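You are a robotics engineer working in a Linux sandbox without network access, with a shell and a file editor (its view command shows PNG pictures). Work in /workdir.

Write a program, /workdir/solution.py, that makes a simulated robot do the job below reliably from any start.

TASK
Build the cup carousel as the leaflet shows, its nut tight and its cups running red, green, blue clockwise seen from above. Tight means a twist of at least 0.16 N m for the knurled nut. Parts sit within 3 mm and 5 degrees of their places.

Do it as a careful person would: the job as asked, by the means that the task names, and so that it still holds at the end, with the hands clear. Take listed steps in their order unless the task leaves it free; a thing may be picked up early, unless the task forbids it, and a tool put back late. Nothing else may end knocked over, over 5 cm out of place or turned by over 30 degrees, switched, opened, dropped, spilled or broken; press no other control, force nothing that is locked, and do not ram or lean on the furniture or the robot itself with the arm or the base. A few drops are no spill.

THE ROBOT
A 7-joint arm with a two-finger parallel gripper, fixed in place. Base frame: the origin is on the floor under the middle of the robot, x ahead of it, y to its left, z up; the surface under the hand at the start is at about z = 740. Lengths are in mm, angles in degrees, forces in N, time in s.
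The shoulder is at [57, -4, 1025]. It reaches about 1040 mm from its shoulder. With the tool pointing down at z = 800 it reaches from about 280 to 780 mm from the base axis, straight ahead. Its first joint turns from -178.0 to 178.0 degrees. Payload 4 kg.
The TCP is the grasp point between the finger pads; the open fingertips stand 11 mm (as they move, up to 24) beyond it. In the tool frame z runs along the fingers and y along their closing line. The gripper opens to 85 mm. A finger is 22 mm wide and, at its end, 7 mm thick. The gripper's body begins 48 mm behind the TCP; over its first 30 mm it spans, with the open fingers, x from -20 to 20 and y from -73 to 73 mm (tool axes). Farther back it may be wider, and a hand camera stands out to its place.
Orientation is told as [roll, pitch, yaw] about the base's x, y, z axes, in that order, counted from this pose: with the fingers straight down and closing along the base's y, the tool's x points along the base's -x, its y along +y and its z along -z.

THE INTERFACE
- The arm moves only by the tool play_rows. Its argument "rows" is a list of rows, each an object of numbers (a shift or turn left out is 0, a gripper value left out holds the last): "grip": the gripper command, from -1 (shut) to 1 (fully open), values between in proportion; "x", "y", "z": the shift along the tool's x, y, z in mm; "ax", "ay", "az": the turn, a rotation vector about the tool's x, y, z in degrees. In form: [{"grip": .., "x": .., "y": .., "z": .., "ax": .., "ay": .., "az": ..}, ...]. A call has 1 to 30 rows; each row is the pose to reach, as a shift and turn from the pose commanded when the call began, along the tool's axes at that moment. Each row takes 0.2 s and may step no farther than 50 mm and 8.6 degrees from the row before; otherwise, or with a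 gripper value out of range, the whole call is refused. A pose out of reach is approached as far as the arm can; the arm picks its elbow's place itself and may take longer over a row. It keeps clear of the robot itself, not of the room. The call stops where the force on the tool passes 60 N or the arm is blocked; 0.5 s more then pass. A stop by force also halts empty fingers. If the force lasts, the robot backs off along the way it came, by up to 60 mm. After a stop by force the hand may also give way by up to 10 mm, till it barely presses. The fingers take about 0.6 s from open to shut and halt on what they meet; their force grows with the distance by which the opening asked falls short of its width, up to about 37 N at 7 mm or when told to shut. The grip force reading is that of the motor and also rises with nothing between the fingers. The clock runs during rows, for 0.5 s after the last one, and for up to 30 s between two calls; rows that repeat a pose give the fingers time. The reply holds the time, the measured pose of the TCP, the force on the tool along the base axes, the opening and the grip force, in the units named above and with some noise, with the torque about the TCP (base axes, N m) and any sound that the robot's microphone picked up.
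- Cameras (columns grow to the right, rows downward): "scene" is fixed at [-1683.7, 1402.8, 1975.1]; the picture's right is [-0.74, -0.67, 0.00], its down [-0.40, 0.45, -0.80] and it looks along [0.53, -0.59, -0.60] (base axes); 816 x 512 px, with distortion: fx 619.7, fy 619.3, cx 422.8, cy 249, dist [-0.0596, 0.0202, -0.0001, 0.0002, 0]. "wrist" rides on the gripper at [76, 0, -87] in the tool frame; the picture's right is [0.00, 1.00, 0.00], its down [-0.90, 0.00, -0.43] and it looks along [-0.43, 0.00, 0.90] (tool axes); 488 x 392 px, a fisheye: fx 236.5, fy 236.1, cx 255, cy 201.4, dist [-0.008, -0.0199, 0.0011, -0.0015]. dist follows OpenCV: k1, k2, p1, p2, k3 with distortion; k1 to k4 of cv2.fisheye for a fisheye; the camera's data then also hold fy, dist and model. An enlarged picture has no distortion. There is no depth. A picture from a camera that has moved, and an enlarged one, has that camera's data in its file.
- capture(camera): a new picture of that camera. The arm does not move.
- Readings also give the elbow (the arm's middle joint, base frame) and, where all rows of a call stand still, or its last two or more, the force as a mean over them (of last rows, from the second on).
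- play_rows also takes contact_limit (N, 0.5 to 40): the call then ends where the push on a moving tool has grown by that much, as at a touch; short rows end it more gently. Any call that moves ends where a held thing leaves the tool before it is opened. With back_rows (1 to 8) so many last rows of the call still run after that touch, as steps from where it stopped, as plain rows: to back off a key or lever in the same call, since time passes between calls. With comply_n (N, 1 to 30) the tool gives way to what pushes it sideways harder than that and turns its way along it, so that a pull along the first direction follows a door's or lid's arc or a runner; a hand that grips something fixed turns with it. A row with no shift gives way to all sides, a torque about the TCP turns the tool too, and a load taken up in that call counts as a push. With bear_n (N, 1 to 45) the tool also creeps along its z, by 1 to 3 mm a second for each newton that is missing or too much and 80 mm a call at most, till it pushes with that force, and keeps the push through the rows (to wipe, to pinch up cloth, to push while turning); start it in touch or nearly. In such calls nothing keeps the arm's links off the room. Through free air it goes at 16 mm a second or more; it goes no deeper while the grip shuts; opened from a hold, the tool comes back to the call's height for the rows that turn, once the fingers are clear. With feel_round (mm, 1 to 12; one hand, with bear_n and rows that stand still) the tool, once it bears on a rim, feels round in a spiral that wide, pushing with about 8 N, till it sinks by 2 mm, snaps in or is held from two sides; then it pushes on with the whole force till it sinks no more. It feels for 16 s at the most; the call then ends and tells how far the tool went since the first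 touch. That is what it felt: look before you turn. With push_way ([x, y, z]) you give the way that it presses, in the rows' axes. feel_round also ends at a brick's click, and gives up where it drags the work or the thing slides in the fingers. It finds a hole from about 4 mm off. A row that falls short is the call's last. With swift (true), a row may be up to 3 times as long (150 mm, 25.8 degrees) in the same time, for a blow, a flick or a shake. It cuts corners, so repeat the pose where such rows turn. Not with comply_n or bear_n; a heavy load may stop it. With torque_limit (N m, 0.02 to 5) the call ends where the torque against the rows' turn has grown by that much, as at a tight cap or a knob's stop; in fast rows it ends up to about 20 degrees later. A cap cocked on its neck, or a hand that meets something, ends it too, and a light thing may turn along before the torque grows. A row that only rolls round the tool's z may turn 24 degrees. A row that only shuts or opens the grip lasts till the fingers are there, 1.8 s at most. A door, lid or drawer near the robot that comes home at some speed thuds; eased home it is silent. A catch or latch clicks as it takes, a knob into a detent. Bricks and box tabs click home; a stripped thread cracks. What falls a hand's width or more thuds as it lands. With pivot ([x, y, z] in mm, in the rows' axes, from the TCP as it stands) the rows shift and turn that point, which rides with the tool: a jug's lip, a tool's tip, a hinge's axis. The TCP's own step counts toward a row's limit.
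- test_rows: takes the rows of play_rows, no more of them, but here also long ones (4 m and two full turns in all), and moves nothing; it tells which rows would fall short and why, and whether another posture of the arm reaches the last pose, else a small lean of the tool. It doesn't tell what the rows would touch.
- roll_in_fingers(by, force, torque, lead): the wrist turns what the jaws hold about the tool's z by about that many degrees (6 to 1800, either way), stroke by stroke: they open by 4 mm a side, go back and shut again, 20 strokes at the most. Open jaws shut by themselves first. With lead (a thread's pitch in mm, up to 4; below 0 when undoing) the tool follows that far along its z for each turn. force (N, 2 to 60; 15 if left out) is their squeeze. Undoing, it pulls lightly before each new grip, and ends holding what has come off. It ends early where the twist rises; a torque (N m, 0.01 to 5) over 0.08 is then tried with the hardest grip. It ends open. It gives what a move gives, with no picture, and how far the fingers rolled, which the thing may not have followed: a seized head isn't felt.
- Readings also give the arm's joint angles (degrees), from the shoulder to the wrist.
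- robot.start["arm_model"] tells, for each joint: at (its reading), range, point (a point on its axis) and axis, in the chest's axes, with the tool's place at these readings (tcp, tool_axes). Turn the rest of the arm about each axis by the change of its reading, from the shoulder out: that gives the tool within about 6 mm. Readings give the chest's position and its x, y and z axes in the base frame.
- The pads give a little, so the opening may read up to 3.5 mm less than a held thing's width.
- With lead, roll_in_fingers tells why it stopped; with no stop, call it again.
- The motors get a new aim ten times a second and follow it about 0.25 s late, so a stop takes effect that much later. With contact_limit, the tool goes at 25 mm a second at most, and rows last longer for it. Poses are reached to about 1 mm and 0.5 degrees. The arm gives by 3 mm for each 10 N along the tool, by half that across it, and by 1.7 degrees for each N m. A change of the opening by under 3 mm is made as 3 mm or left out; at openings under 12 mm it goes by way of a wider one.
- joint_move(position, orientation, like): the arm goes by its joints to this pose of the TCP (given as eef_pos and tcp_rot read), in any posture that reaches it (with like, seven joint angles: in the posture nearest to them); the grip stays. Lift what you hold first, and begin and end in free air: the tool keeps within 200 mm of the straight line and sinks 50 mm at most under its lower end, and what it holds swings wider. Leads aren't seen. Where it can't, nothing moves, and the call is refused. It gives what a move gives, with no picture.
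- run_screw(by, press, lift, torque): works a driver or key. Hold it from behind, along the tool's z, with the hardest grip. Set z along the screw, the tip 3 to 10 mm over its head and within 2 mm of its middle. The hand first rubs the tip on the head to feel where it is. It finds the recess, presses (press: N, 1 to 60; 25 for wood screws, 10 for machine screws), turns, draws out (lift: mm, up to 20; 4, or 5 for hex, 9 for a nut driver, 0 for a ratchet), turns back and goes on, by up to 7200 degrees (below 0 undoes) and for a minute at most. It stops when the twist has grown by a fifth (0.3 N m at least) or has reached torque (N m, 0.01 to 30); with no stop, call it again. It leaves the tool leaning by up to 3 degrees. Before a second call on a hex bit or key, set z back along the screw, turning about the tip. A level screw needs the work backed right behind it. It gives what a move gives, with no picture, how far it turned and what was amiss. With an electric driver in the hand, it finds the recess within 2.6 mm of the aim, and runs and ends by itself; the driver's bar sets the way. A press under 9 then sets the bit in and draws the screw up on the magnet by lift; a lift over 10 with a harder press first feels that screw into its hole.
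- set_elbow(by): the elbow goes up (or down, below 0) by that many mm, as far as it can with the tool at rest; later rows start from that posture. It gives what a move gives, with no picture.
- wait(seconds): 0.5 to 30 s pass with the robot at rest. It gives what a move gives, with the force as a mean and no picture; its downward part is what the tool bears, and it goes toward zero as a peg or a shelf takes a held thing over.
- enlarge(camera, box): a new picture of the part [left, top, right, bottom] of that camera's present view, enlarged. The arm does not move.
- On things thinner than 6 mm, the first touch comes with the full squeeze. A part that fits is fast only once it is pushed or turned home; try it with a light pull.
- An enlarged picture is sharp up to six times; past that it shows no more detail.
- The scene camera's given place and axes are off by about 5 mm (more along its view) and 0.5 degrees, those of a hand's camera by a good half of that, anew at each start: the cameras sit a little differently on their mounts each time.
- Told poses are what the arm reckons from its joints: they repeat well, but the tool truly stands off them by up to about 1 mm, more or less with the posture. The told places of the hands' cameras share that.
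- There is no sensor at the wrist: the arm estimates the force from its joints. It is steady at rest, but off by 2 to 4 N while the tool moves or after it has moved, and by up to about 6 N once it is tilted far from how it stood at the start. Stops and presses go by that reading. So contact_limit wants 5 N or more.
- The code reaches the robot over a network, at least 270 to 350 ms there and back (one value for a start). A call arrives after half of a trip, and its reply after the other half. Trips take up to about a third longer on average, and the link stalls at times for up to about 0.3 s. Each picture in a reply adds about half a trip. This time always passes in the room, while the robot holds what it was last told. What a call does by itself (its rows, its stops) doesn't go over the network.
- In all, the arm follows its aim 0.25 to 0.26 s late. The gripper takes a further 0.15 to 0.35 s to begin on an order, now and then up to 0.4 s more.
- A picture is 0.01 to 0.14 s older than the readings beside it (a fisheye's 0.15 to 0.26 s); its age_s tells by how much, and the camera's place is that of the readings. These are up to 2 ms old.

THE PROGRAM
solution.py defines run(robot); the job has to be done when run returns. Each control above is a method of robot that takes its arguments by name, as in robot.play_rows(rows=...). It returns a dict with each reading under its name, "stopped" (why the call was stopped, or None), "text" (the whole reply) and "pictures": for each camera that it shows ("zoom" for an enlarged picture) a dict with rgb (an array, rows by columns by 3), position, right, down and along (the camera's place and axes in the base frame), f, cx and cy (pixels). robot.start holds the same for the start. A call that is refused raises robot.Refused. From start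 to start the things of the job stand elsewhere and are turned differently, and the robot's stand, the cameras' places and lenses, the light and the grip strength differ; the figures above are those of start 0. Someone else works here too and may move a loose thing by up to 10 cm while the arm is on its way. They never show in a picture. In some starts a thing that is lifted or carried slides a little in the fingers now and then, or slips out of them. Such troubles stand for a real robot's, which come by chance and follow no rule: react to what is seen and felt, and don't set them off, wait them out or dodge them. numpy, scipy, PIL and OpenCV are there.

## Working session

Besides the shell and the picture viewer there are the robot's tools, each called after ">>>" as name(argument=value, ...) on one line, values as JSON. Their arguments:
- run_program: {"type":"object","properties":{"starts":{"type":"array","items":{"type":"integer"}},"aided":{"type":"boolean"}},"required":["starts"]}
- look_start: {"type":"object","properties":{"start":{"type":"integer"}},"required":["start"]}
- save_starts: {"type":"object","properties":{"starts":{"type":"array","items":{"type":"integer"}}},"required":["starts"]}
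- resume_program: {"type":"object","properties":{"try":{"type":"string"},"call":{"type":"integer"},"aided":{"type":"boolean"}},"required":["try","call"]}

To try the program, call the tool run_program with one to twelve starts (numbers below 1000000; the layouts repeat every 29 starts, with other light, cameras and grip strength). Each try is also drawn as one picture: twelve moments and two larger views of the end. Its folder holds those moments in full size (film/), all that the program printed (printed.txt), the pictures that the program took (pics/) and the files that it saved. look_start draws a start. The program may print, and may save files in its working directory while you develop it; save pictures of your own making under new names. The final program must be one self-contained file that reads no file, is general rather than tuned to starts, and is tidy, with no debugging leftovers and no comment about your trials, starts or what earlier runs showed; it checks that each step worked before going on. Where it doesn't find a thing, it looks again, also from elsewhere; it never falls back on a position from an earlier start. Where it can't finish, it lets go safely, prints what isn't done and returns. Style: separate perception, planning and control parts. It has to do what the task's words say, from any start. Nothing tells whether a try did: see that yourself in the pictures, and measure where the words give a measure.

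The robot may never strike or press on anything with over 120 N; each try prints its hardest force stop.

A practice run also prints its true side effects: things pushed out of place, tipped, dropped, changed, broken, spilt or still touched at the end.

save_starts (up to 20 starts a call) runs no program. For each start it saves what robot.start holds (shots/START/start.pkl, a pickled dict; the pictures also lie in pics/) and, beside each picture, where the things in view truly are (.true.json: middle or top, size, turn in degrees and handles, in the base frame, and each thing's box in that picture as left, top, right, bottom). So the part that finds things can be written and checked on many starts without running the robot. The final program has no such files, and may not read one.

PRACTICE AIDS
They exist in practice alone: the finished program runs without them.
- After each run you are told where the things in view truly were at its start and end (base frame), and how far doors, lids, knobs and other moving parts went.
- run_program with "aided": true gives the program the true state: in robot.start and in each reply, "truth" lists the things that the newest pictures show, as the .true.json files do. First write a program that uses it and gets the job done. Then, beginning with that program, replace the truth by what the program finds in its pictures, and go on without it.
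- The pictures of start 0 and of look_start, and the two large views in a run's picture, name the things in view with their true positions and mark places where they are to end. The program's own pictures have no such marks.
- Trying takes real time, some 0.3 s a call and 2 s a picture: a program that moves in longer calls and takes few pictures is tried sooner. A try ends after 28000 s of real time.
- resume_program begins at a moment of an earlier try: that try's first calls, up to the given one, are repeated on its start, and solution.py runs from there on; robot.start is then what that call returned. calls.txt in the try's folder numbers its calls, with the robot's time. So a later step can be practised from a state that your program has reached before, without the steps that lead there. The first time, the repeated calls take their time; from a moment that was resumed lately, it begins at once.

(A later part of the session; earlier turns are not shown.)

```bash
cd /workdir && ls && wc -l src/* dev/* && cat src/1_model.py
```

```text
build.sh
dev
pics
runs
shots
solution.py
src
start0
  198 src/1_model.py
  515 src/2_perception.py
  284 src/3_planning.py
  161 src/4_control.py
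  593 src/5_job.py
   62 dev/base.py
   87 dev/debug.py
    6 dev/ed.py
   29 dev/geo.py
    9 dev/mont.py
   27 dev/off.py
    4 dev/plan_all.py
    2 dev/plan_none.py
 1977 total
"""Builds the cup carousel: cage, six balls, turntable, knurled nut, three cups.

The file has five parts: models of the things and the hand, perception, planning,
control, and the job that ties them together. Lengths are in mm, angles in degrees.
"""
from collections import Counter
from dataclasses import dataclass, replace

import cv2
import numpy as np
from scipy.ndimage import gaussian_filter1d
from scipy.optimize import least_squares
from scipy.spatial.transform import Rotation

# ======================================================================================
# Models
# ======================================================================================

TABLE_Z = 740.0
UP = np.array([0.0, 0.0, 1.0])


class Trouble(Exception):
    """A step went wrong in a way that another attempt may mend."""


class Blocked(Trouble):
    """The arm did not get where it was sent."""


class GiveUp(Exception):
    """The job cannot be finished."""


def turn(vector):
    """Rotation matrix of a rotation vector in degrees."""
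    return Rotation.from_rotvec(vector, degrees=True).as_matrix()


def turn_vector(matrix):
    return Rotation.from_matrix(matrix).as_rotvec(degrees=True)


def turn_onto(a, b):
    """The smallest rotation that takes the unit vector a to b."""
    axis = np.cross(a, b) + [1e-12, 0, 0]
    size = np.linalg.norm(axis)
    return turn(axis / size * np.degrees(np.arctan2(size, a @ b)))


def unit(vectors):
    return vectors / np.linalg.norm(vectors, axis=-1, keepdims=True)


def level(angle):
    """Level unit vector(s) at an angle from the x axis."""
    angle = np.radians(angle)
    return np.stack([np.cos(angle), np.sin(angle), np.zeros_like(angle)], -1)


def bearing(vector):
    return float(np.degrees(np.arctan2(vector[1], vector[0])))


def wrap(angle, period=360.0):
    return (angle + period / 2) % period - period / 2


def apart(a, b):
    """Level distance between points."""
    return np.linalg.norm(np.asarray(a)[..., :2] - np.asarray(b)[..., :2], axis=-1)


class Pose:
    """A rigid placement: position p and rotation matrix R."""

    def __init__(self, p, R=None):
        self.p = np.array(p, float)
        self.R = np.eye(3) if R is None else R

    def __matmul__(self, other):
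        return Pose(self.apply(other.p), self.R @ other.R)

    def inverse(self):
        return Pose(-self.R.T @ self.p, self.R.T)

    def apply(self, points):
        return np.asarray(points) @ self.R.T + self.p

    def shifted(self, by):
        return Pose(self.p + by, self.R)

    def nudged(self, change):
        """Shifted by change[:3] and turned on the spot by change[3:], in outer axes."""
        return Pose(self.p + change[:3], turn(change[3:]) @ self.R)

    @property
    def axis(self):
        return self.R[:, 2]

    @property
    def lean(self):
        """Angle between the z axis and straight up."""
        return float(np.degrees(np.arccos(np.clip(self.axis[2], -1, 1))))


@dataclass(frozen=True)
class Ring:
    """A circular edge in a part's own frame, whose origin is the middle of its underside."""
    radius: float
    z: float
    x: float = 0.0
    y: float = 0.0


@dataclass(frozen=True)
class Part:
    name: str
    cue: str            # the way it stands out from the table, see View.cue
    radius: float
    near_edge: float    # height of its outline on the side that faces the camera
    far_edge: float     # and on the side that faces away
    solids: tuple       # (radius, height) of the cylinders that enclose it
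    rings: tuple        # edges about its axis
    grip_width: float
    grip_low: float     # the fingertips go no lower than this
    sockets: tuple = ()  # holes or pockets, counter-clockwise

    @property
    def height(self):
        return max(height for _, height in self.solids)


def socket_circle(count, pitch_radius, radius, z):
    middles = pitch_radius * level(np.arange(count) * 360 / count)
    return tuple(Ring(radius, z, x, y) for x, y, _ in middles)


RACE, BASE_RIM = Ring(55.6, 16.3), Ring(71.75, 13.7)
BASE = Part("base", "dark", 72, 0, 14, ((72, 17), (9, 70)), (RACE, BASE_RIM), 16, 30)
CAGE = Part("ball cage", "yellow", 58.7, 0, 5.3, ((59, 5.5), (15, 15.5)),
            (Ring(58.55, 5.3), Ring(14.5, 15.3), Ring(9.13, 15.1)), 30, 7.0,
            socket_circle(6, 41.7, 10.55, 4.8))
TURNTABLE = Part("turntable", "light", 84, 9, 9, ((84, 9), (17, 23.5)),
                 (Ring(83.8, 8.9), Ring(16.92, 22.7), Ring(8.23, 22.6)), 34, 10.8,
                 socket_circle(3, 55.9, 20.55, 8.0))
NUT = Part("nut", "dark", 14.7, 0, 16, ((15, 16),),
           (Ring(14.5, 15.9), Ring(5.15, 15.9), Ring(4.33, 15.0)), 29.5, 4.0)
CUPS = tuple(Part(colour + " cup", colour, 20, 0, 44, ((20, 45),),
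                  (Ring(19.86, 44.3), Ring(16.84, 44.3)), 40, 22.0)
             for colour in ("red", "green", "blue"))
BALL = Part("ball", "grey", 10, 10, 10, ((10, 20),), (Ring(10, 0),), 20, 6.0)
# A ball's rim mirrors what it lies on; this is the grey patch that is left in its middle.
BALL_GLEAM = replace(BALL, radius=8.4, near_edge=12.5, far_edge=12.5)
REST = Part("ball rest", "wood", 77, 0, 14, ((77, 14), (60, 31)), (), 0, 0)

# Heights of the parts' feet above the table in the finished carousel.
SEAT = {BASE: 0.0, CAGE: 20.0, BALL: 17.0, TURNTABLE: 37.0, NUT: 62.0, **dict.fromkeys(CUPS, 40.7)}
STUD_TOP = 70.0
BALL_ON_REST = 11.0
THREAD_PITCH = 1.25


def turned_over(part, pose):
    """The pose that fills the same space with the part's ends swapped."""
    return Pose(pose.apply(part.height * UP), turn_onto(UP, -pose.axis))


def is_upside_down(pose):
    return pose.lean > 135


def on_table(pose):
    return pose.lean < 4 and abs(pose.p[2] - TABLE_Z) < 3


FULLY_OPEN = 85.0
FINGER_HALF_WIDTH = 11.0
FINGERS_DOWN = np.diag([-1.0, 1.0, -1.0])


def tip_reach(gap):
    """How far the fingertips stand beyond the TCP; they swing on a parallel linkage."""
    sine = gap / 114.0 - 0.098
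    return 57.0 * np.sqrt(1 - sine ** 2) - 32.7


def hand_points(gap):
    """Points on the outside of the hand, in the tool frame."""
    tip, half = tip_reach(gap), gap / 2
    slabs = [(tip, 11, half, half + 7), (tip - 18, 11, half, half + 9),
             (tip - 36, 14, half, half + 20), (tip - 50, 20, 0, half + 30),
             (-45, 20, 0, 73), (-80, 38, 0, 66), (-115, 40, 0, 40), (-160, 47, 0, 47)]
    points = [(x, side * y, z) for z, depth, inner, outer in slabs
              for x in np.linspace(-depth, depth, 5) for side in (-1, 1)
              for y in np.linspace(inner, outer, 2 + int((outer - inner) / 14))]
    points += [(x, y, z) for x in (55, 78, 100) for y in (-25, 0, 25) for z in (-68, -105)]
    return np.array(points, float)
```

```bash
cd /workdir && cat src/4_control.py
```

```text
# ======================================================================================
# Control
# ======================================================================================

ROW_TIME = 0.2


class Arm:
    """Moves the arm in base-frame poses and watches what it holds."""

    def __init__(self, robot):
        self.robot, self.reading = robot, robot.start
        self.reach = Reach(robot.start)
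        self.aim = self.pose
        self.grip = 1.0             # the last gripper command
        self.load_width = None      # the width of what the fingers should be holding

    @property
    def pose(self):
        rotation = Rotation.from_euler("xyz", self.reading["tcp_rot"], degrees=True).as_matrix()
        return Pose(self.reading["eef_pos"], rotation @ FINGERS_DOWN)

    @property
    def gap(self):
        return self.reading["finger_gap"]

    def holds(self, width):
        return -4.5 < self.gap - width < 2.5 and self.reading["finger_force"] > 5

    def call(self, control, **arguments):
        """Runs a control that moves the arm; tells whether it was stopped on the way."""
        self.reading = getattr(self.robot, control)(**arguments)
        stopped = bool(self.reading["stopped"])
        if stopped or control not in ("play_rows", "wait"):
            self.aim = self.pose
        if self.load_width is not None and not self.holds(self.load_width):
            if abs(self.gap - self.load_width) < 8:
                self.reading = self.robot.play_rows(rows=[{"grip": self.grip}])
            if not self.holds(self.load_width):
                self.load_width, self.aim = None, self.pose
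                raise Trouble("a part slipped out of the fingers")
        return stopped

    def play(self, poses, **options):
        back, rows = self.aim.inverse(), []
        for pose in poses:
            step = back @ pose
            values = np.r_[step.p, turn_vector(step.R)].tolist()
            rows.append(dict(zip(("x", "y", "z", "ax", "ay", "az"), values)))
        self.aim = poses[-1]
        return self.call("play_rows", rows=rows, **options)

    def follow(self, path, speed, touch=None):
        """Goes through the poses, easing in and out; tells whether it was stopped on the way."""
        path = [self.aim] + list(path)
        spans = [max(np.linalg.norm(b.p - a.p) / speed, np.linalg.norm(turn_vector(a.R.T @ b.R)) / 26, 1e-6)
                 for a, b in zip(path, path[1:])]
        times = np.r_[0, np.cumsum(spans)]

        def pose_at(time):
            i = min(np.searchsorted(times, time, "right") - 1, len(spans) - 1)
            share, a, b = (time - times[i]) / spans[i], path[i], path[i + 1]
            return Pose(a.p + share * (b.p - a.p), a.R @ turn(share * turn_vector(a.R.T @ b.R)))

        calls = int(np.ceil(times[-1] / (28 * ROW_TIME)))
        rows = max(2, int(np.ceil(times[-1] / calls / ROW_TIME)))
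        shares = np.arange(1, rows + 1) / rows
        if touch is None:
            shares = shares * shares * (3 - 2 * shares)
        options = {} if touch is None else {"contact_limit": touch}
        for index in range(calls):
            poses = [pose_at((index + share) * times[-1] / calls) for share in shares]
            if self.play(poses + poses[-1:], **options):
                return True
        self._trim_aim()
        return False

    def _trim_aim(self):
        """Keeps the record of the commanded pose from drifting away from the readings."""
        miss = np.r_[self.pose.p - self.aim.p, turn_vector(self.pose.R @ self.aim.R.T)]
        if np.linalg.norm(miss[:3]) < 5:
            self.aim = self.aim.nudged(0.4 * miss)

    def move(self, path, speed=130):
        """Goes through free air and makes sure that it got there."""
        if self.follow(path, speed) or np.linalg.norm(self.pose.p - path[-1].p) > 5:
            raise Blocked("the arm did not get to its place")

    def travel(self, pose):
        if self.is_tangled():
            self.untangle(self.reach.azimuth(pose.p))
        self.move(plan_travel(self.reach, self.aim, pose))

    def settle(self, pose, speed=40):
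        """Moves to the pose and corrects until the hand stands close to it."""
        self.move([pose], speed)
        for _ in range(3):
            if apart(self.pose.p, pose.p) < 0.4:
                break
            self.move([pose], speed)

    def lower(self, pose, touch=7, speed=15):
        """Moves gently toward the pose until something is touched; tells how far short it ends."""
        for _ in range(4):
            height = self.pose.p[2]
            stopped = self.follow([pose], speed, touch)
            if not stopped or height - self.pose.p[2] < 1.5 or self.pose.p[2] - pose.p[2] < 5:
                break
        return self.pose.p[2] - pose.p[2]

    def set_gap(self, gap):
        self.load_width = None
        if abs(gap - self.gap) < 1.5 and self.reading["finger_force"] < 2:
            return
        self.grip = float(np.clip(2 * gap / FULLY_OPEN - 1, -1, 1))
        self.call("play_rows", rows=[{"grip": self.grip}])

    def grasp(self, width, squeeze):
        before = self.gap
        self.set_gap(width - squeeze)
        if not self.holds(width):
            self.call("wait", seconds=0.5)
        if not self.holds(width):
            self.set_gap(before)
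            raise Trouble("the fingers did not close on the part")
        self.load_width = width

    def turn_pressing(self, angle, push):
        """Turns clockwise about the upright tool axis while bearing down."""
        start, rows = self.aim, int(abs(angle) / 20)
        self.play([Pose(start.p, turn(-angle * row / rows * UP) @ start.R) for row in range(1, rows + 1)],
                  bear_n=push)
        self.aim = self.pose

    def screw(self, torque):
        """Rolls a nut down its thread, stroke by stroke; tells whether the twist rose to `torque`."""
        self.load_width = None
        self.call("roll_in_fingers", by=1800, force=15, torque=torque, lead=THREAD_PITCH)
        return "rose to the torque" in (self.reading["stopped"] or "")

    def unscrew(self):
        """Rolls a nut back up its thread; tells whether it has come off."""
        self.call("roll_in_fingers", by=-1800, force=30, lead=-THREAD_PITCH)
        return self.holds(NUT.grip_width)

    def rise(self, height=TRAVEL_HEIGHT):
        self.move([raised(self.reach, self.aim, height)], 70)

    def is_tangled(self):
        joints = self.reading["joint angles"]
        return abs(joints[2]) > 60 or abs(joints[4]) > 95 or joints[5] < 5

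    def untangle(self, azimuth):
        """Brings the elbow up, with the hand high above everything on the table."""
        self.rise(CLEAR_HEIGHT)
        pose = overview(self.reach, azimuth)
        orientation = Rotation.from_matrix(pose.R @ FINGERS_DOWN).as_euler("xyz", degrees=True)
        self.call("joint_move", position=pose.p.tolist(), orientation=orientation.tolist(),
                  like=self.reach.joints(pose).tolist())
```

```bash
cd /workdir && cat src/5_job.py
```

```text
# ======================================================================================
# The job
# ======================================================================================

LOOSE_PARTS = (CAGE, REST, TURNTABLE, NUT) + CUPS
# Azimuths, distance from the shoulder and tilt of the overviews that make up a sweep.
SWEEPS = (((65, 35, 5, -25), 390, 30), ((-50, -20, 10, 40, 70, 100), 430, 12),
          ((90, 60, 30, 0, -30, -60), 470, 38))
# Turn of the hand, height and sideways shift of the views that calibrate the camera.
CALIBRATION_VIEWS = ((-60, 230, -70), (-120, 135, 0), (0, 140, -60), (120, 135, 0), (60, 230, 70), (0, 140, 60))
NUT_TORQUE = 0.3
MOST_STEPS, MOST_REPEATS = 70, 8


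class Scout:
    """Takes the camera to where it is needed and keeps track of where things are."""

    def __init__(self, robot, arm):
        self.robot, self.arm, self.reach = robot, arm, arm.reach
        self.camera = WristCamera(robot.start["pictures"]["wrist"], arm.pose)
        self.table = self.mirror = None
        self.loose = {}         # part -> pose, for what is not yet fixed on the carousel
        self.lost = None        # a loose part that has to be looked for
        self.spare_balls = []   # feet of the balls on the rest
        self.board = []         # the rest's exact shape, as solids
        self.slips = []         # spots of the table over which a ball has slipped out, the latest first
        self.base = None        # the base's foot
        self.top, self.top_pose = BASE, None    # the uppermost disc on the spindle
        self.contents = []      # what sits in each of its holes or pockets

    # ---- pictures ----

    def picture(self, points):
        box = self.camera.box_around(self.arm.pose, points)
        return View(self.robot.enlarge(camera="wrist", box=box)["pictures"]["zoom"], self.camera, self.arm.gap)

    def look(self, foot, radius, height=0.0):
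        rim = foot + radius * level(np.arange(0.0, 360, 20))
        return self.picture(np.vstack([rim, rim + height * UP]))

    def hover(self, target, distance, offset=0):
        self.arm.travel(plan_look(self.reach, target, distance, offset))
        self.arm.set_gap(FULLY_OPEN)

    def sweep(self, azimuths, distance, tilt):
        views = []
        for azimuth in azimuths:
            self.arm.travel(overview(self.reach, azimuth, distance, tilt))
            window = [(-56, -19, 100), (56, -19, 100), (0, -101, 100), (0, 23, 100)]
            views.append(self.picture((self.arm.pose @ self.camera.on_tool).apply(window)))
        return views

    def circle(self, spot):
        """Views of a spot on the table from three sides."""
        views = []
        for offset in (-80, 0, 80):
            self.hover(spot, 200, offset)
            views.append(self.look(spot, 170))
        return views

    # ---- getting ready ----

    def survey(self):
        """Finds the base, the bare table round it and all loose parts."""
        views = []
        for sweep in SWEEPS:
            views += self.sweep(*sweep)
            self.base = best_place(views, BASE)
            if self.base is None:
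                continue
            self.camera.white = table_colour(min(views, key=lambda view: apart(view.middle, self.base)), self.base)
            self.table = TableMap(views, self.base)
            self.table.add(self.base, BASE.radius + 20)
            for part in LOOSE_PARTS:
                self.note(part, best_place(views, part, self.table))
            if len(self.loose) == len(LOOSE_PARTS):
                return
        missing = [part.name for part in LOOSE_PARTS if part not in self.loose]
        raise Trouble("not found: " + (BASE.name if self.base is None else ", ".join(missing)))

    def calibrate(self):
        """Learns how the camera sits on the hand by looking at the base from several sides."""
        views, feet = [], []
        for offset, distance, aside in CALIBRATION_VIEWS:
            self.hover(self.base + aside * level(self.reach.azimuth(self.base) + offset + 90), distance, offset)
            view = self.look(self.base, BASE.radius + 25, 20)
            pose = locate(view, BASE, feet[-1] if feet else self.base, 20, (RACE,), SHIFTING)
            if pose is not None:
                views.append(view)
                feet.append(pose.p)
        if len(views) < len(CALIBRATION_VIEWS) - 1:
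            raise Trouble("the base was not where it had been seen")
        correction, base, misfit = calibrate(views, feet)
        if misfit > 0.8:
            raise Trouble("the views of the base disagree")
        self.camera.correction, self.base = correction, base

    # ---- loose parts ----

    def note(self, part, foot):
        if foot is not None:
            self.loose[part] = Pose([*foot[:2], TABLE_Z])
            self.table.add(foot, part.radius + 12)

    def refresh(self, view):
        """Follows the loose parts in this view that have been moved."""
        for part, pose in self.loose.items():
            if on_table(pose) and view.sees(pose.p + part.radius * level(np.arange(0.0, 360, 45))).all():
                near = best_place([view], part, None, pose.p, part.radius + 20 if part is REST else 15)
                self.note(part, best_place([view], part, self.table, pose.p, 170) if near is None else near)

    def search_upright(self, part, last):
        """Where an upright part is that was at `last`: nearby, or else anywhere on the table."""
        self.hover(last, 240)
        foot = best_place([self.look(last, 220)], part, self.table, last, 200)
        for sweep in SWEEPS:
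            if foot is None:
                foot = best_place(self.sweep(*sweep), part, self.table, last, 500)
        return foot

    def find(self, part):
        """The pose of a part that has been moved or has fallen."""
        for index, spot in enumerate(plan_search(self.reach, self.loose[part].p, self.table)):
            pose = locate_fallen(self.circle(spot), part, spot)
            if pose is not None:
                return pose
            foot = self.search_upright(part, spot) if index == 0 else None
            if foot is not None:
                return Pose(foot)
        raise GiveUp("the %s cannot be found" % part.name)

    def find_spare_balls(self):
        """Looks where the rest is and which balls still lie on it."""
        for _ in range(3):
            last = self.loose[REST].p
            self.hover(last, 150)
            self.refresh(self.look(last, 160))
            view = self.look(last, 90, 30)
            rest = best_place([view], REST, None, last, 100)
            if rest is not None and apart(rest, last) < 25:
                break
            self.note(REST, self.search_upright(REST, last))
        rest = self.loose[REST].p
        self.spare_balls = locate_balls(view, rest + BALL_ON_REST * UP, 65)
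        cells = level_grid(rest + REST.far_edge * UP, REST.radius, 5).reshape(-1, 3)
        self.board = [(x, y, 2.5, z) for x, y, z in cells[shows_wood(view, cells)]]
        if self.mirror is None and self.spare_balls:
            self.mirror = BallMirror(view, self.spare_balls)

    def find_stray_ball(self, everywhere):
        """The foot of a ball that lies neither in the cage nor in the rest, or None."""
        if self.mirror is None:
            return None
        known = self.spare_balls + list(self.sockets)
        spots = self.slips + [self.loose[REST].p, self.base]
        spots += list(plan_search(self.reach, spots[0], self.table)[1:] if everywhere else [])
        supports = ((self.seat(CAGE) + CAGE.far_edge * UP, CAGE.radius),
                    (self.base + BASE.far_edge * UP, BASE.radius),
                    (self.loose[REST].p + REST.far_edge * UP, REST.radius))
        for spot in spots:
            views = self.circle(spot)
            for middle, half in ((spot, 200),) + supports:
                foot = self.mirror.locate(views, middle, half, 0.55, known)
                if foot is not None:
                    return foot
        return None

    def look_again(self, part, place):
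        """The pose of a part on the table or of a ball in the rest as seen from close by, or None."""
        if part is BALL and abs(place.p[2] - TABLE_Z - BALL_ON_REST) < 0.5:
            return next(map(Pose, locate_balls(self.look(place.p, 24, 20), place.p, 6)), None)
        if part is not BALL and on_table(place):
            return locate(self.look(place.p, part.radius + 14, part.height), part, place.p, 6)
        return place

    # ---- the carousel ----

    def seat(self, part, place=None):
        """Where the part's foot belongs: on the spindle's axis, or at the given place."""
        return np.r_[(self.base if place is None else place)[:2], TABLE_Z + SEAT[part]]

    @property
    def sockets(self):
        if not self.top.sockets:
            return np.zeros((0, 3))
        return self.top_pose.apply([(ring.x, ring.y, 0) for ring in self.top.sockets])

    def is_on_stud(self, part):
        pose = self.loose[part]
        return part is NUT and apart(pose.p, self.base) < 3 and pose.lean < 8

    def misplaced(self):
        """A part that has been let go, but is neither on the table nor where it belongs."""
        return next((part for part, pose in self.loose.items()
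                     if not (on_table(pose) or part in self.contents or self.is_on_stud(part))), None)

    def inspect(self):
        """Looks how far the carousel has got."""
        self.hover(self.seat(self.top), 150)
        view = self.look(self.base, TURNTABLE.radius + 18, SEAT[self.top] + 30)
        following = CAGE if self.top is BASE else TURNTABLE
        seated = following in self.loose and locate_seated(view, following, self.seat(following), 4)
        if seated:
            self.top, self.top_pose, self.contents = following, seated, []
            del self.loose[following]
        pose = locate(view, self.top, self.seat(self.top), 15)
        if pose is not None and self.top.sockets:
            pose = locate_sockets(view, self.top, pose)
        if pose is None:
            self.lost = self.misplaced()
            self.find_carousel()
            raise Trouble("the carousel was not where it had been seen")
        self.base, self.top_pose = self.seat(BASE, pose.p), pose
        if self.top is CAGE:
            self.contents = [BALL if holds_ball(view, hole) else None for hole in self.sockets]
        elif self.top is TURNTABLE:
            self.contents = [self.cup_in(view, pocket) for pocket in self.sockets]
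        self.lost = self.misplaced()

    def cup_in(self, view, pocket):
        for cup in CUPS:
            pose = locate_seated(view, cup, self.seat(cup, pocket))
            if pose is not None:
                self.loose[cup] = pose
                return cup
        return None

    def find_carousel(self):
        """Follows the carousel, with all that is on it, if it has been moved."""
        part = TURNTABLE if self.top is TURNTABLE else BASE
        foot = self.search_upright(part, self.seat(part))
        if foot is not None:
            shift = self.seat(BASE, foot) - self.base
            self.base = self.base + shift
            self.table.add(self.base, BASE.radius + 20)
            self.top_pose = self.top_pose and self.top_pose.shifted(shift)
            self.loose = {part: pose if on_table(pose) else pose.shifted(shift) for part, pose in self.loose.items()}

    def obstacles(self, but):
        """Everything else that stands on the table, as solids; for a ball, the rest in detail."""
        stack = [BASE, CAGE, TURNTABLE]
        fixed = stack[:stack.index(self.top) + 1] + ([] if NUT in self.loose else [NUT])
        things = [(part, Pose(self.seat(part))) for part in fixed] + list(self.loose.items())
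        things = [(part, pose) for part, pose in things if part is not (REST if but is BALL else but)]
        things += [(BALL, Pose(self.seat(BALL, hole))) for hole, part in zip(self.sockets, self.contents)
                   if part is BALL]
        things += [(BALL, Pose(foot)) for foot in self.spare_balls if but is BALL]
        solids = [solid for part, pose in things for solid in solids_of(part, pose)]
        return solids + self.board if but is BALL else solids


class Handler:
    """Picks parts up, carries them and sets them down."""

    def __init__(self, arm, scout):
        self.arm, self.scout, self.reach = arm, scout, arm.reach
        self.part = self.held = None        # what is held, and its pose in the tool frame
        self.tilt = self.origin = None      # the grip's tilt, and where the part was taken from

    @property
    def load(self):
        return self.arm.pose @ self.held

    def pick(self, part, goal, tilts=TILTS):
        """Takes a part from the table with a grip that suits the goal."""
        arm, scout = self.arm, self.scout
        for _ in range(3):
            last = scout.loose[part]
            _, heading, tilt = plan_grip(self.reach, part, last, scout.obstacles(part), goal, tilts)
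            grip = grip_on(part, last, heading, tilt)
            arm.travel(self.reach.within(grip.shifted(-LOOK_BACK * grip.axis + 25 * np.sin(np.radians(tilt)) * UP)))
            arm.set_gap(FULLY_OPEN)
            scout.refresh(scout.look(last.p, 160))
            if apart(scout.loose[part].p, last.p) > 15:
                continue
            place = locate(scout.look(last.p, part.radius + 22, part.height), part, scout.loose[part].p)
            if place is None:
                break
            _, heading = easiest_heading(self.reach, part, place, tilt, scout.obstacles(part))
            if self.take(part, place, heading, tilt):
                return
        scout.lost = part
        raise Trouble("the %s is not where it was" % part.name)

    def take(self, part, place, heading, tilt, aside=0.0):
        """Closes in on a part and grips it; tells whether it was still there."""
        arm = self.arm
        grip = grip_on(part, place.shifted(aside), heading, tilt)
        back = (part.height - part.grip_low + 14) / min(grip.axis[2], -0.5) * grip.axis
        arm.travel(grip.shifted(back + 25 * UP))
        arm.set_gap(part.grip_width + 14)
        arm.move([grip.shifted(back)], 60)
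        place = self.scout.look_again(part, place)
        if place is None:
            return False
        grip = grip_on(part, place.shifted(aside), heading, tilt)
        arm.move([grip.shifted(back)], 40)
        if arm.lower(grip, speed=22) > 2.5:
            self.scout.lost = part if part in self.scout.loose else None
            raise Trouble("the fingers met something on the way down to the %s" % part.name)
        arm.grasp(part.grip_width, 5 if part in CUPS else part.grip_width)
        held = arm.pose.inverse() @ place
        self.part, self.held, self.tilt, self.origin = part, held.shifted([0, -held.p[1], 0]), tilt, place.p
        return True

    def upright_at(self, foot, heading=None):
        """The tool pose for setting the held part down at `foot`; by default, the easiest."""
        if heading is None:
            _, heading = easiest_heading(self.reach, self.part, Pose(foot), self.tilt, self.scout.obstacles(self.part))
        return tool_for(self.held, foot, hand_rotation(heading, self.tilt))

    def carry(self, foot, height, heading=None):
        """Brings the held part, upright, to this height above `foot`."""
        end = self.upright_at(foot, heading).shifted(height * UP)
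        obstacles = self.scout.obstacles(self.part)
        path = plan_carry(self.reach, self.arm.aim, end, self.part, self.held, obstacles, self.scout.table)
        self.arm.move(path[:1], 40)
        self.arm.move(path[1:], 40 if self.part is BALL else 70)

    def check_grip(self):
        """Measures how the part sits in the fingers."""
        view = self.scout.look(self.load.p, self.part.radius + 13, self.part.height)
        held = locate_held(view, self.part, self.held)
        if held is None:
            raise Trouble("the %s does not sit in the fingers as it should" % self.part.name)
        self.held = held

    def check_target(self, foot):
        """Measures afresh, with the hand in place, where this spot on the carousel is."""
        scout = self.scout
        view = scout.look(scout.seat(scout.top), scout.top.radius + 10, 10)
        for height in np.arange(0, self.part.far_edge + 1, 8):
            view.cover((view.tool @ self.held).shifted(height * UP), self.part.radius + 2)
        pose = confirm_sockets(view, scout.top, scout.top_pose)
        if pose is None:
            raise Trouble("the carousel is not where it was")
        return (pose @ scout.top_pose.inverse()).apply(foot)

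    def holding_at(self, foot):
        return tool_for(self.held, foot, self.arm.aim.R)

    def set_onto(self, foot, entry, touch=7, speed=10):
        """Lowers the part from `entry` above `foot` until it bears; tells how far above it stays."""
        self.arm.settle(self.holding_at(foot + entry * UP))
        return self.arm.lower(self.holding_at(foot - 3 * UP), touch, speed) - 3

    def release(self, extra=12):
        """Opens the fingers, notes where the part is left, and backs away."""
        part, self.part = self.part, None
        if part in self.scout.loose:
            self.scout.loose[part] = self.load
        self.arm.set_gap(part.grip_width + extra)
        self.arm.move([self.arm.aim.shifted(-20 * self.arm.aim.axis + 25 * UP)], 50)

    def park(self):
        """Stands the held part on a free spot of the table; a ball goes back where it lay.

        A cup that is upside down is laid on its side, from where a second grip can stand it up.
        """
        arm, scout, part, load = self.arm, self.scout, self.part, self.load
        obstacles = scout.obstacles(part)
        spot = self.origin if part is BALL else plan_parking(self.reach, part, load.p, obstacles, scout.table)
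        if is_upside_down(load):
            end = plan_lying(self.reach, part, self.held, self.tilt, spot, obstacles)
        else:
            end = self.upright_at(spot)
        if load.lean > 6:
            height = TABLE_Z + 135 + part.radius * np.sin(np.radians(load.lean))
            path = plan_swing(self.reach, arm.aim, end.shifted(16 * UP), height)
            arm.move(path[:1], 30)
            arm.move(path[1:], 60)
        else:
            self.carry(spot, 16)
        arm.lower(end.shifted(-3 * UP), 6)
        self.release()
        if part in scout.loose and not is_upside_down(load):
            scout.note(part, spot)
        scout.lost = part if is_upside_down(load) else None

    def after_slip(self):
        """Leaves the place where a part has slipped out, so that it can be looked for."""
        self.scout.lost = self.part if self.part in self.scout.loose else None
        if self.part is BALL:
            self.scout.slips.insert(0, np.r_[self.load.p[:2], TABLE_Z])
        self.arm.follow([self.arm.aim.shifted(15 * UP)], 30)
        self.release(0)

    def let_go(self):
        """Ends with empty hands: what is held is lowered until it rests on something."""
        if self.arm.load_width is not None:
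            self.arm.lower(self.arm.pose.shifted((TABLE_Z - 3 - self.load.p[2]) * UP), 6)
            self.release()
        self.arm.rise(200)


class Builder:
    """The steps of the leaflet; a look at the carousel after each one tells which comes next."""

    def __init__(self, robot):
        self.arm = Arm(robot)
        self.reach, self.scout = self.arm.reach, Scout(robot, self.arm)
        self.hand = Handler(self.arm, self.scout)
        self.ready = self.base_drawn = self.nut_tight = False

    def draw_base_closer(self, shift):
        """Slides the base over the table by its spindle."""
        arm, scout = self.arm, self.scout
        _, heading, tilt = plan_grip(self.reach, BASE, Pose(scout.base), scout.obstacles(BASE))
        if not self.hand.take(BASE, Pose(scout.base), heading, tilt):
            raise Trouble("the base is no longer there")
        self.base_drawn = True
        arm.follow([arm.aim.shifted(shift)], 15)
        scout.base = scout.seat(BASE, self.hand.load.p)
        self.hand.release(20)

    def mount_disc(self, part):
        """Slides the cage or the turntable down the spindle."""
        hand, seat = self.hand, self.scout.seat(part)
        hand.pick(part, seat)
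        hand.carry(seat, STUD_TOP - SEAT[part] + 11)
        hand.check_grip()
        if hand.set_onto(seat, STUD_TOP - SEAT[part] + 3, 9, 15) > 3:
            raise Trouble("the %s stuck above its seat" % part.name)
        hand.release()

    def take_ball(self, holes):
        """Takes a ball that has strayed, or else one from the rest; tells which hole it is for."""
        scout = self.scout
        scout.find_spare_balls()
        spare = scout.spare_balls
        foot = scout.find_stray_ball(everywhere=not spare) if len(spare) < len(holes) else None
        if foot is None and not spare:
            raise GiveUp("a ball cannot be found")
        if foot is None:
            foot = spare.pop(int(apart(spare, scout.base).argmin()))
        obstacles = scout.obstacles(BALL)
        hole, aside = max(holes, key=lambda hole: apart(hole, foot)), room_for_fingers(foot, obstacles)
        _, heading, tilt = plan_grip(self.reach, BALL, Pose(foot + aside), obstacles, hole)
        if not self.hand.take(BALL, Pose(foot), heading, tilt, aside):
            raise Trouble("the ball is no longer there")
        return hole

    def mount_ball(self):
        scout, hand = self.scout, self.hand
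        hole = self.take_ball([scout.seat(BALL, hole) for hole, part in zip(scout.sockets, scout.contents)
                               if part is None])
        hand.carry(hole, 16)
        hole = hand.check_target(hole)
        self.arm.move([hand.holding_at(hole + 11 * UP)], 40)
        self.arm.lower(hand.holding_at(hole + 3 * UP), 6)
        hand.release(8)

    def put_nut_on_stud(self, heading):
        scout, hand = self.scout, self.hand
        stud = scout.base + STUD_TOP * UP
        if plan_grip(self.reach, NUT, scout.loose[NUT], scout.obstacles(NUT), None, (0,))[0] > 60:
            hand.pick(NUT, None)
            hand.park()
        hand.pick(NUT, stud, (0,))
        hand.carry(stud, 10, heading)
        hand.check_grip()
        if abs(hand.set_onto(hand.check_target(stud) - 2 * UP, 5, 6, 6)) > 2.7:
            raise Trouble("the nut did not meet the stud")

    def mount_nut(self):
        """Starts the nut on its thread and rolls it down until it is tight."""
        arm, scout, hand = self.arm, self.scout, self.hand
        heading = self.reach.azimuth(scout.base) + 120
        if not scout.is_on_stud(NUT):
            self.put_nut_on_stud(heading)
        else:
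            hand.take(NUT, Pose(scout.loose[NUT].p), heading, 0)
        arm.turn_pressing(240, 5)
        tight, above = False, np.inf
        for _ in range(6):
            if not tight and above > -2:
                tight = arm.screw(NUT_TORQUE)
                above = hand.load.p[2] - scout.seat(NUT)[2]
        if tight and above > 3 and any(arm.unscrew() for _ in range(4)):
            arm.load_width = NUT.grip_width
            raise Trouble("the nut jammed on its thread")
        hand.release()
        if not tight or above > 3:
            scout.lost = NUT
            raise Trouble("the nut did not come tight on its seat")
        self.nut_tight = True
        del scout.loose[NUT]

    def mount_cup(self, cup, index):
        hand = self.hand
        pocket = self.scout.seat(cup, self.scout.sockets[index])
        hand.pick(cup, pocket)
        hand.carry(pocket, 16)
        hand.check_grip()
        if hand.set_onto(hand.check_target(pocket), 8, 6, 8) > 2.5:
            raise Trouble("the %s stuck above its pocket" % cup.name)
        hand.release()

    def retrieve(self, part):
        """Finds a part and, unless it stands there already, stands it on the table."""
        scout = self.scout
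        pose = scout.loose[part] = scout.find(part)
        if on_table(pose) or scout.is_on_stud(part):
            scout.note(part, pose.p if on_table(pose) else None)
            scout.lost = None
            return
        tilts = (52, 60) if is_upside_down(pose) else TILTS
        _, heading, tilt = plan_grip(self.reach, part, pose, scout.obstacles(part), None, tilts)
        self.hand.take(part, pose, heading, tilt)
        self.hand.park()

    def next_step(self):
        """The first step that the carousel still lacks, as a function, or None."""
        scout = self.scout
        if scout.lost is not None:
            return lambda: self.retrieve(scout.lost)
        if scout.top is BASE:
            shift = None if self.base_drawn else plan_drag(self.reach, scout.base, scout.obstacles(BASE), scout.table)
            return lambda: self.mount_disc(CAGE) if shift is None else self.draw_base_closer(shift)
        if scout.top is CAGE:
            return self.mount_ball if None in scout.contents else lambda: self.mount_disc(TURNTABLE)
        if not self.nut_tight:
            return self.mount_nut
        for cup, index in zip(CUPS, plan_pockets(self.reach, scout.sockets, scout.contents)):
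            if cup in scout.contents and scout.contents[index] is not cup:
                return lambda: self.retrieve(cup)
            if cup not in scout.contents:
                return lambda: self.mount_cup(cup, index)
        return None

    def recover(self, trouble):
        """Frees the hand after a step went wrong."""
        arm, hand = self.arm, self.hand
        arm.aim = arm.pose
        if hand.part is not None and arm.load_width is None:
            hand.after_slip()
        elif hand.part is not None:
            hand.park()
        arm.rise()
        if isinstance(trouble, Blocked):
            arm.untangle(self.reach.azimuth(arm.pose.p))

    def advance(self):
        """Does the next step; tells whether there was none left."""
        if not self.ready:
            self.scout.survey()
            self.scout.calibrate()
            self.scout.find_spare_balls()
            self.ready = True
        if self.scout.lost is None:
            self.scout.inspect()
        step = self.next_step()
        if step is not None:
            step()
        return step is None

    def build(self):
        trouble, repeats = None, Counter()
        for _ in range(MOST_STEPS):
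            try:
                if trouble is not None:
                    self.recover(trouble)
                    trouble = None
                if self.advance():
                    return
            except Trouble as error:
                trouble = error
                repeats[str(error)] += 1
                if repeats[str(error)] > MOST_REPEATS:
                    raise GiveUp(str(error))
                print("Trying again: %s." % error)
        raise GiveUp("too many attempts failed")

    def undone(self):
        top, contents = self.scout.top, self.scout.contents
        done = {"ball cage": top is not BASE, "balls": top is TURNTABLE or contents.count(BALL) == 6,
                "turntable": top is TURNTABLE, "nut": self.nut_tight, **{cup.name: cup in contents for cup in CUPS}}
        return [name for name in done if not done[name]]


def run(robot):
    builder = Builder(robot)
    try:
        builder.build()
        print("The carousel is built.")
    except (GiveUp, robot.Refused) as reason:
        print("Stopped: %s. Not done: %s." % (reason, ", ".join(builder.undone()) or "the last check"))
    try:
        builder.hand.let_go()
    except (Trouble, robot.Refused) as reason:
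        print("The hand could not be taken clear: %s." % reason)
```

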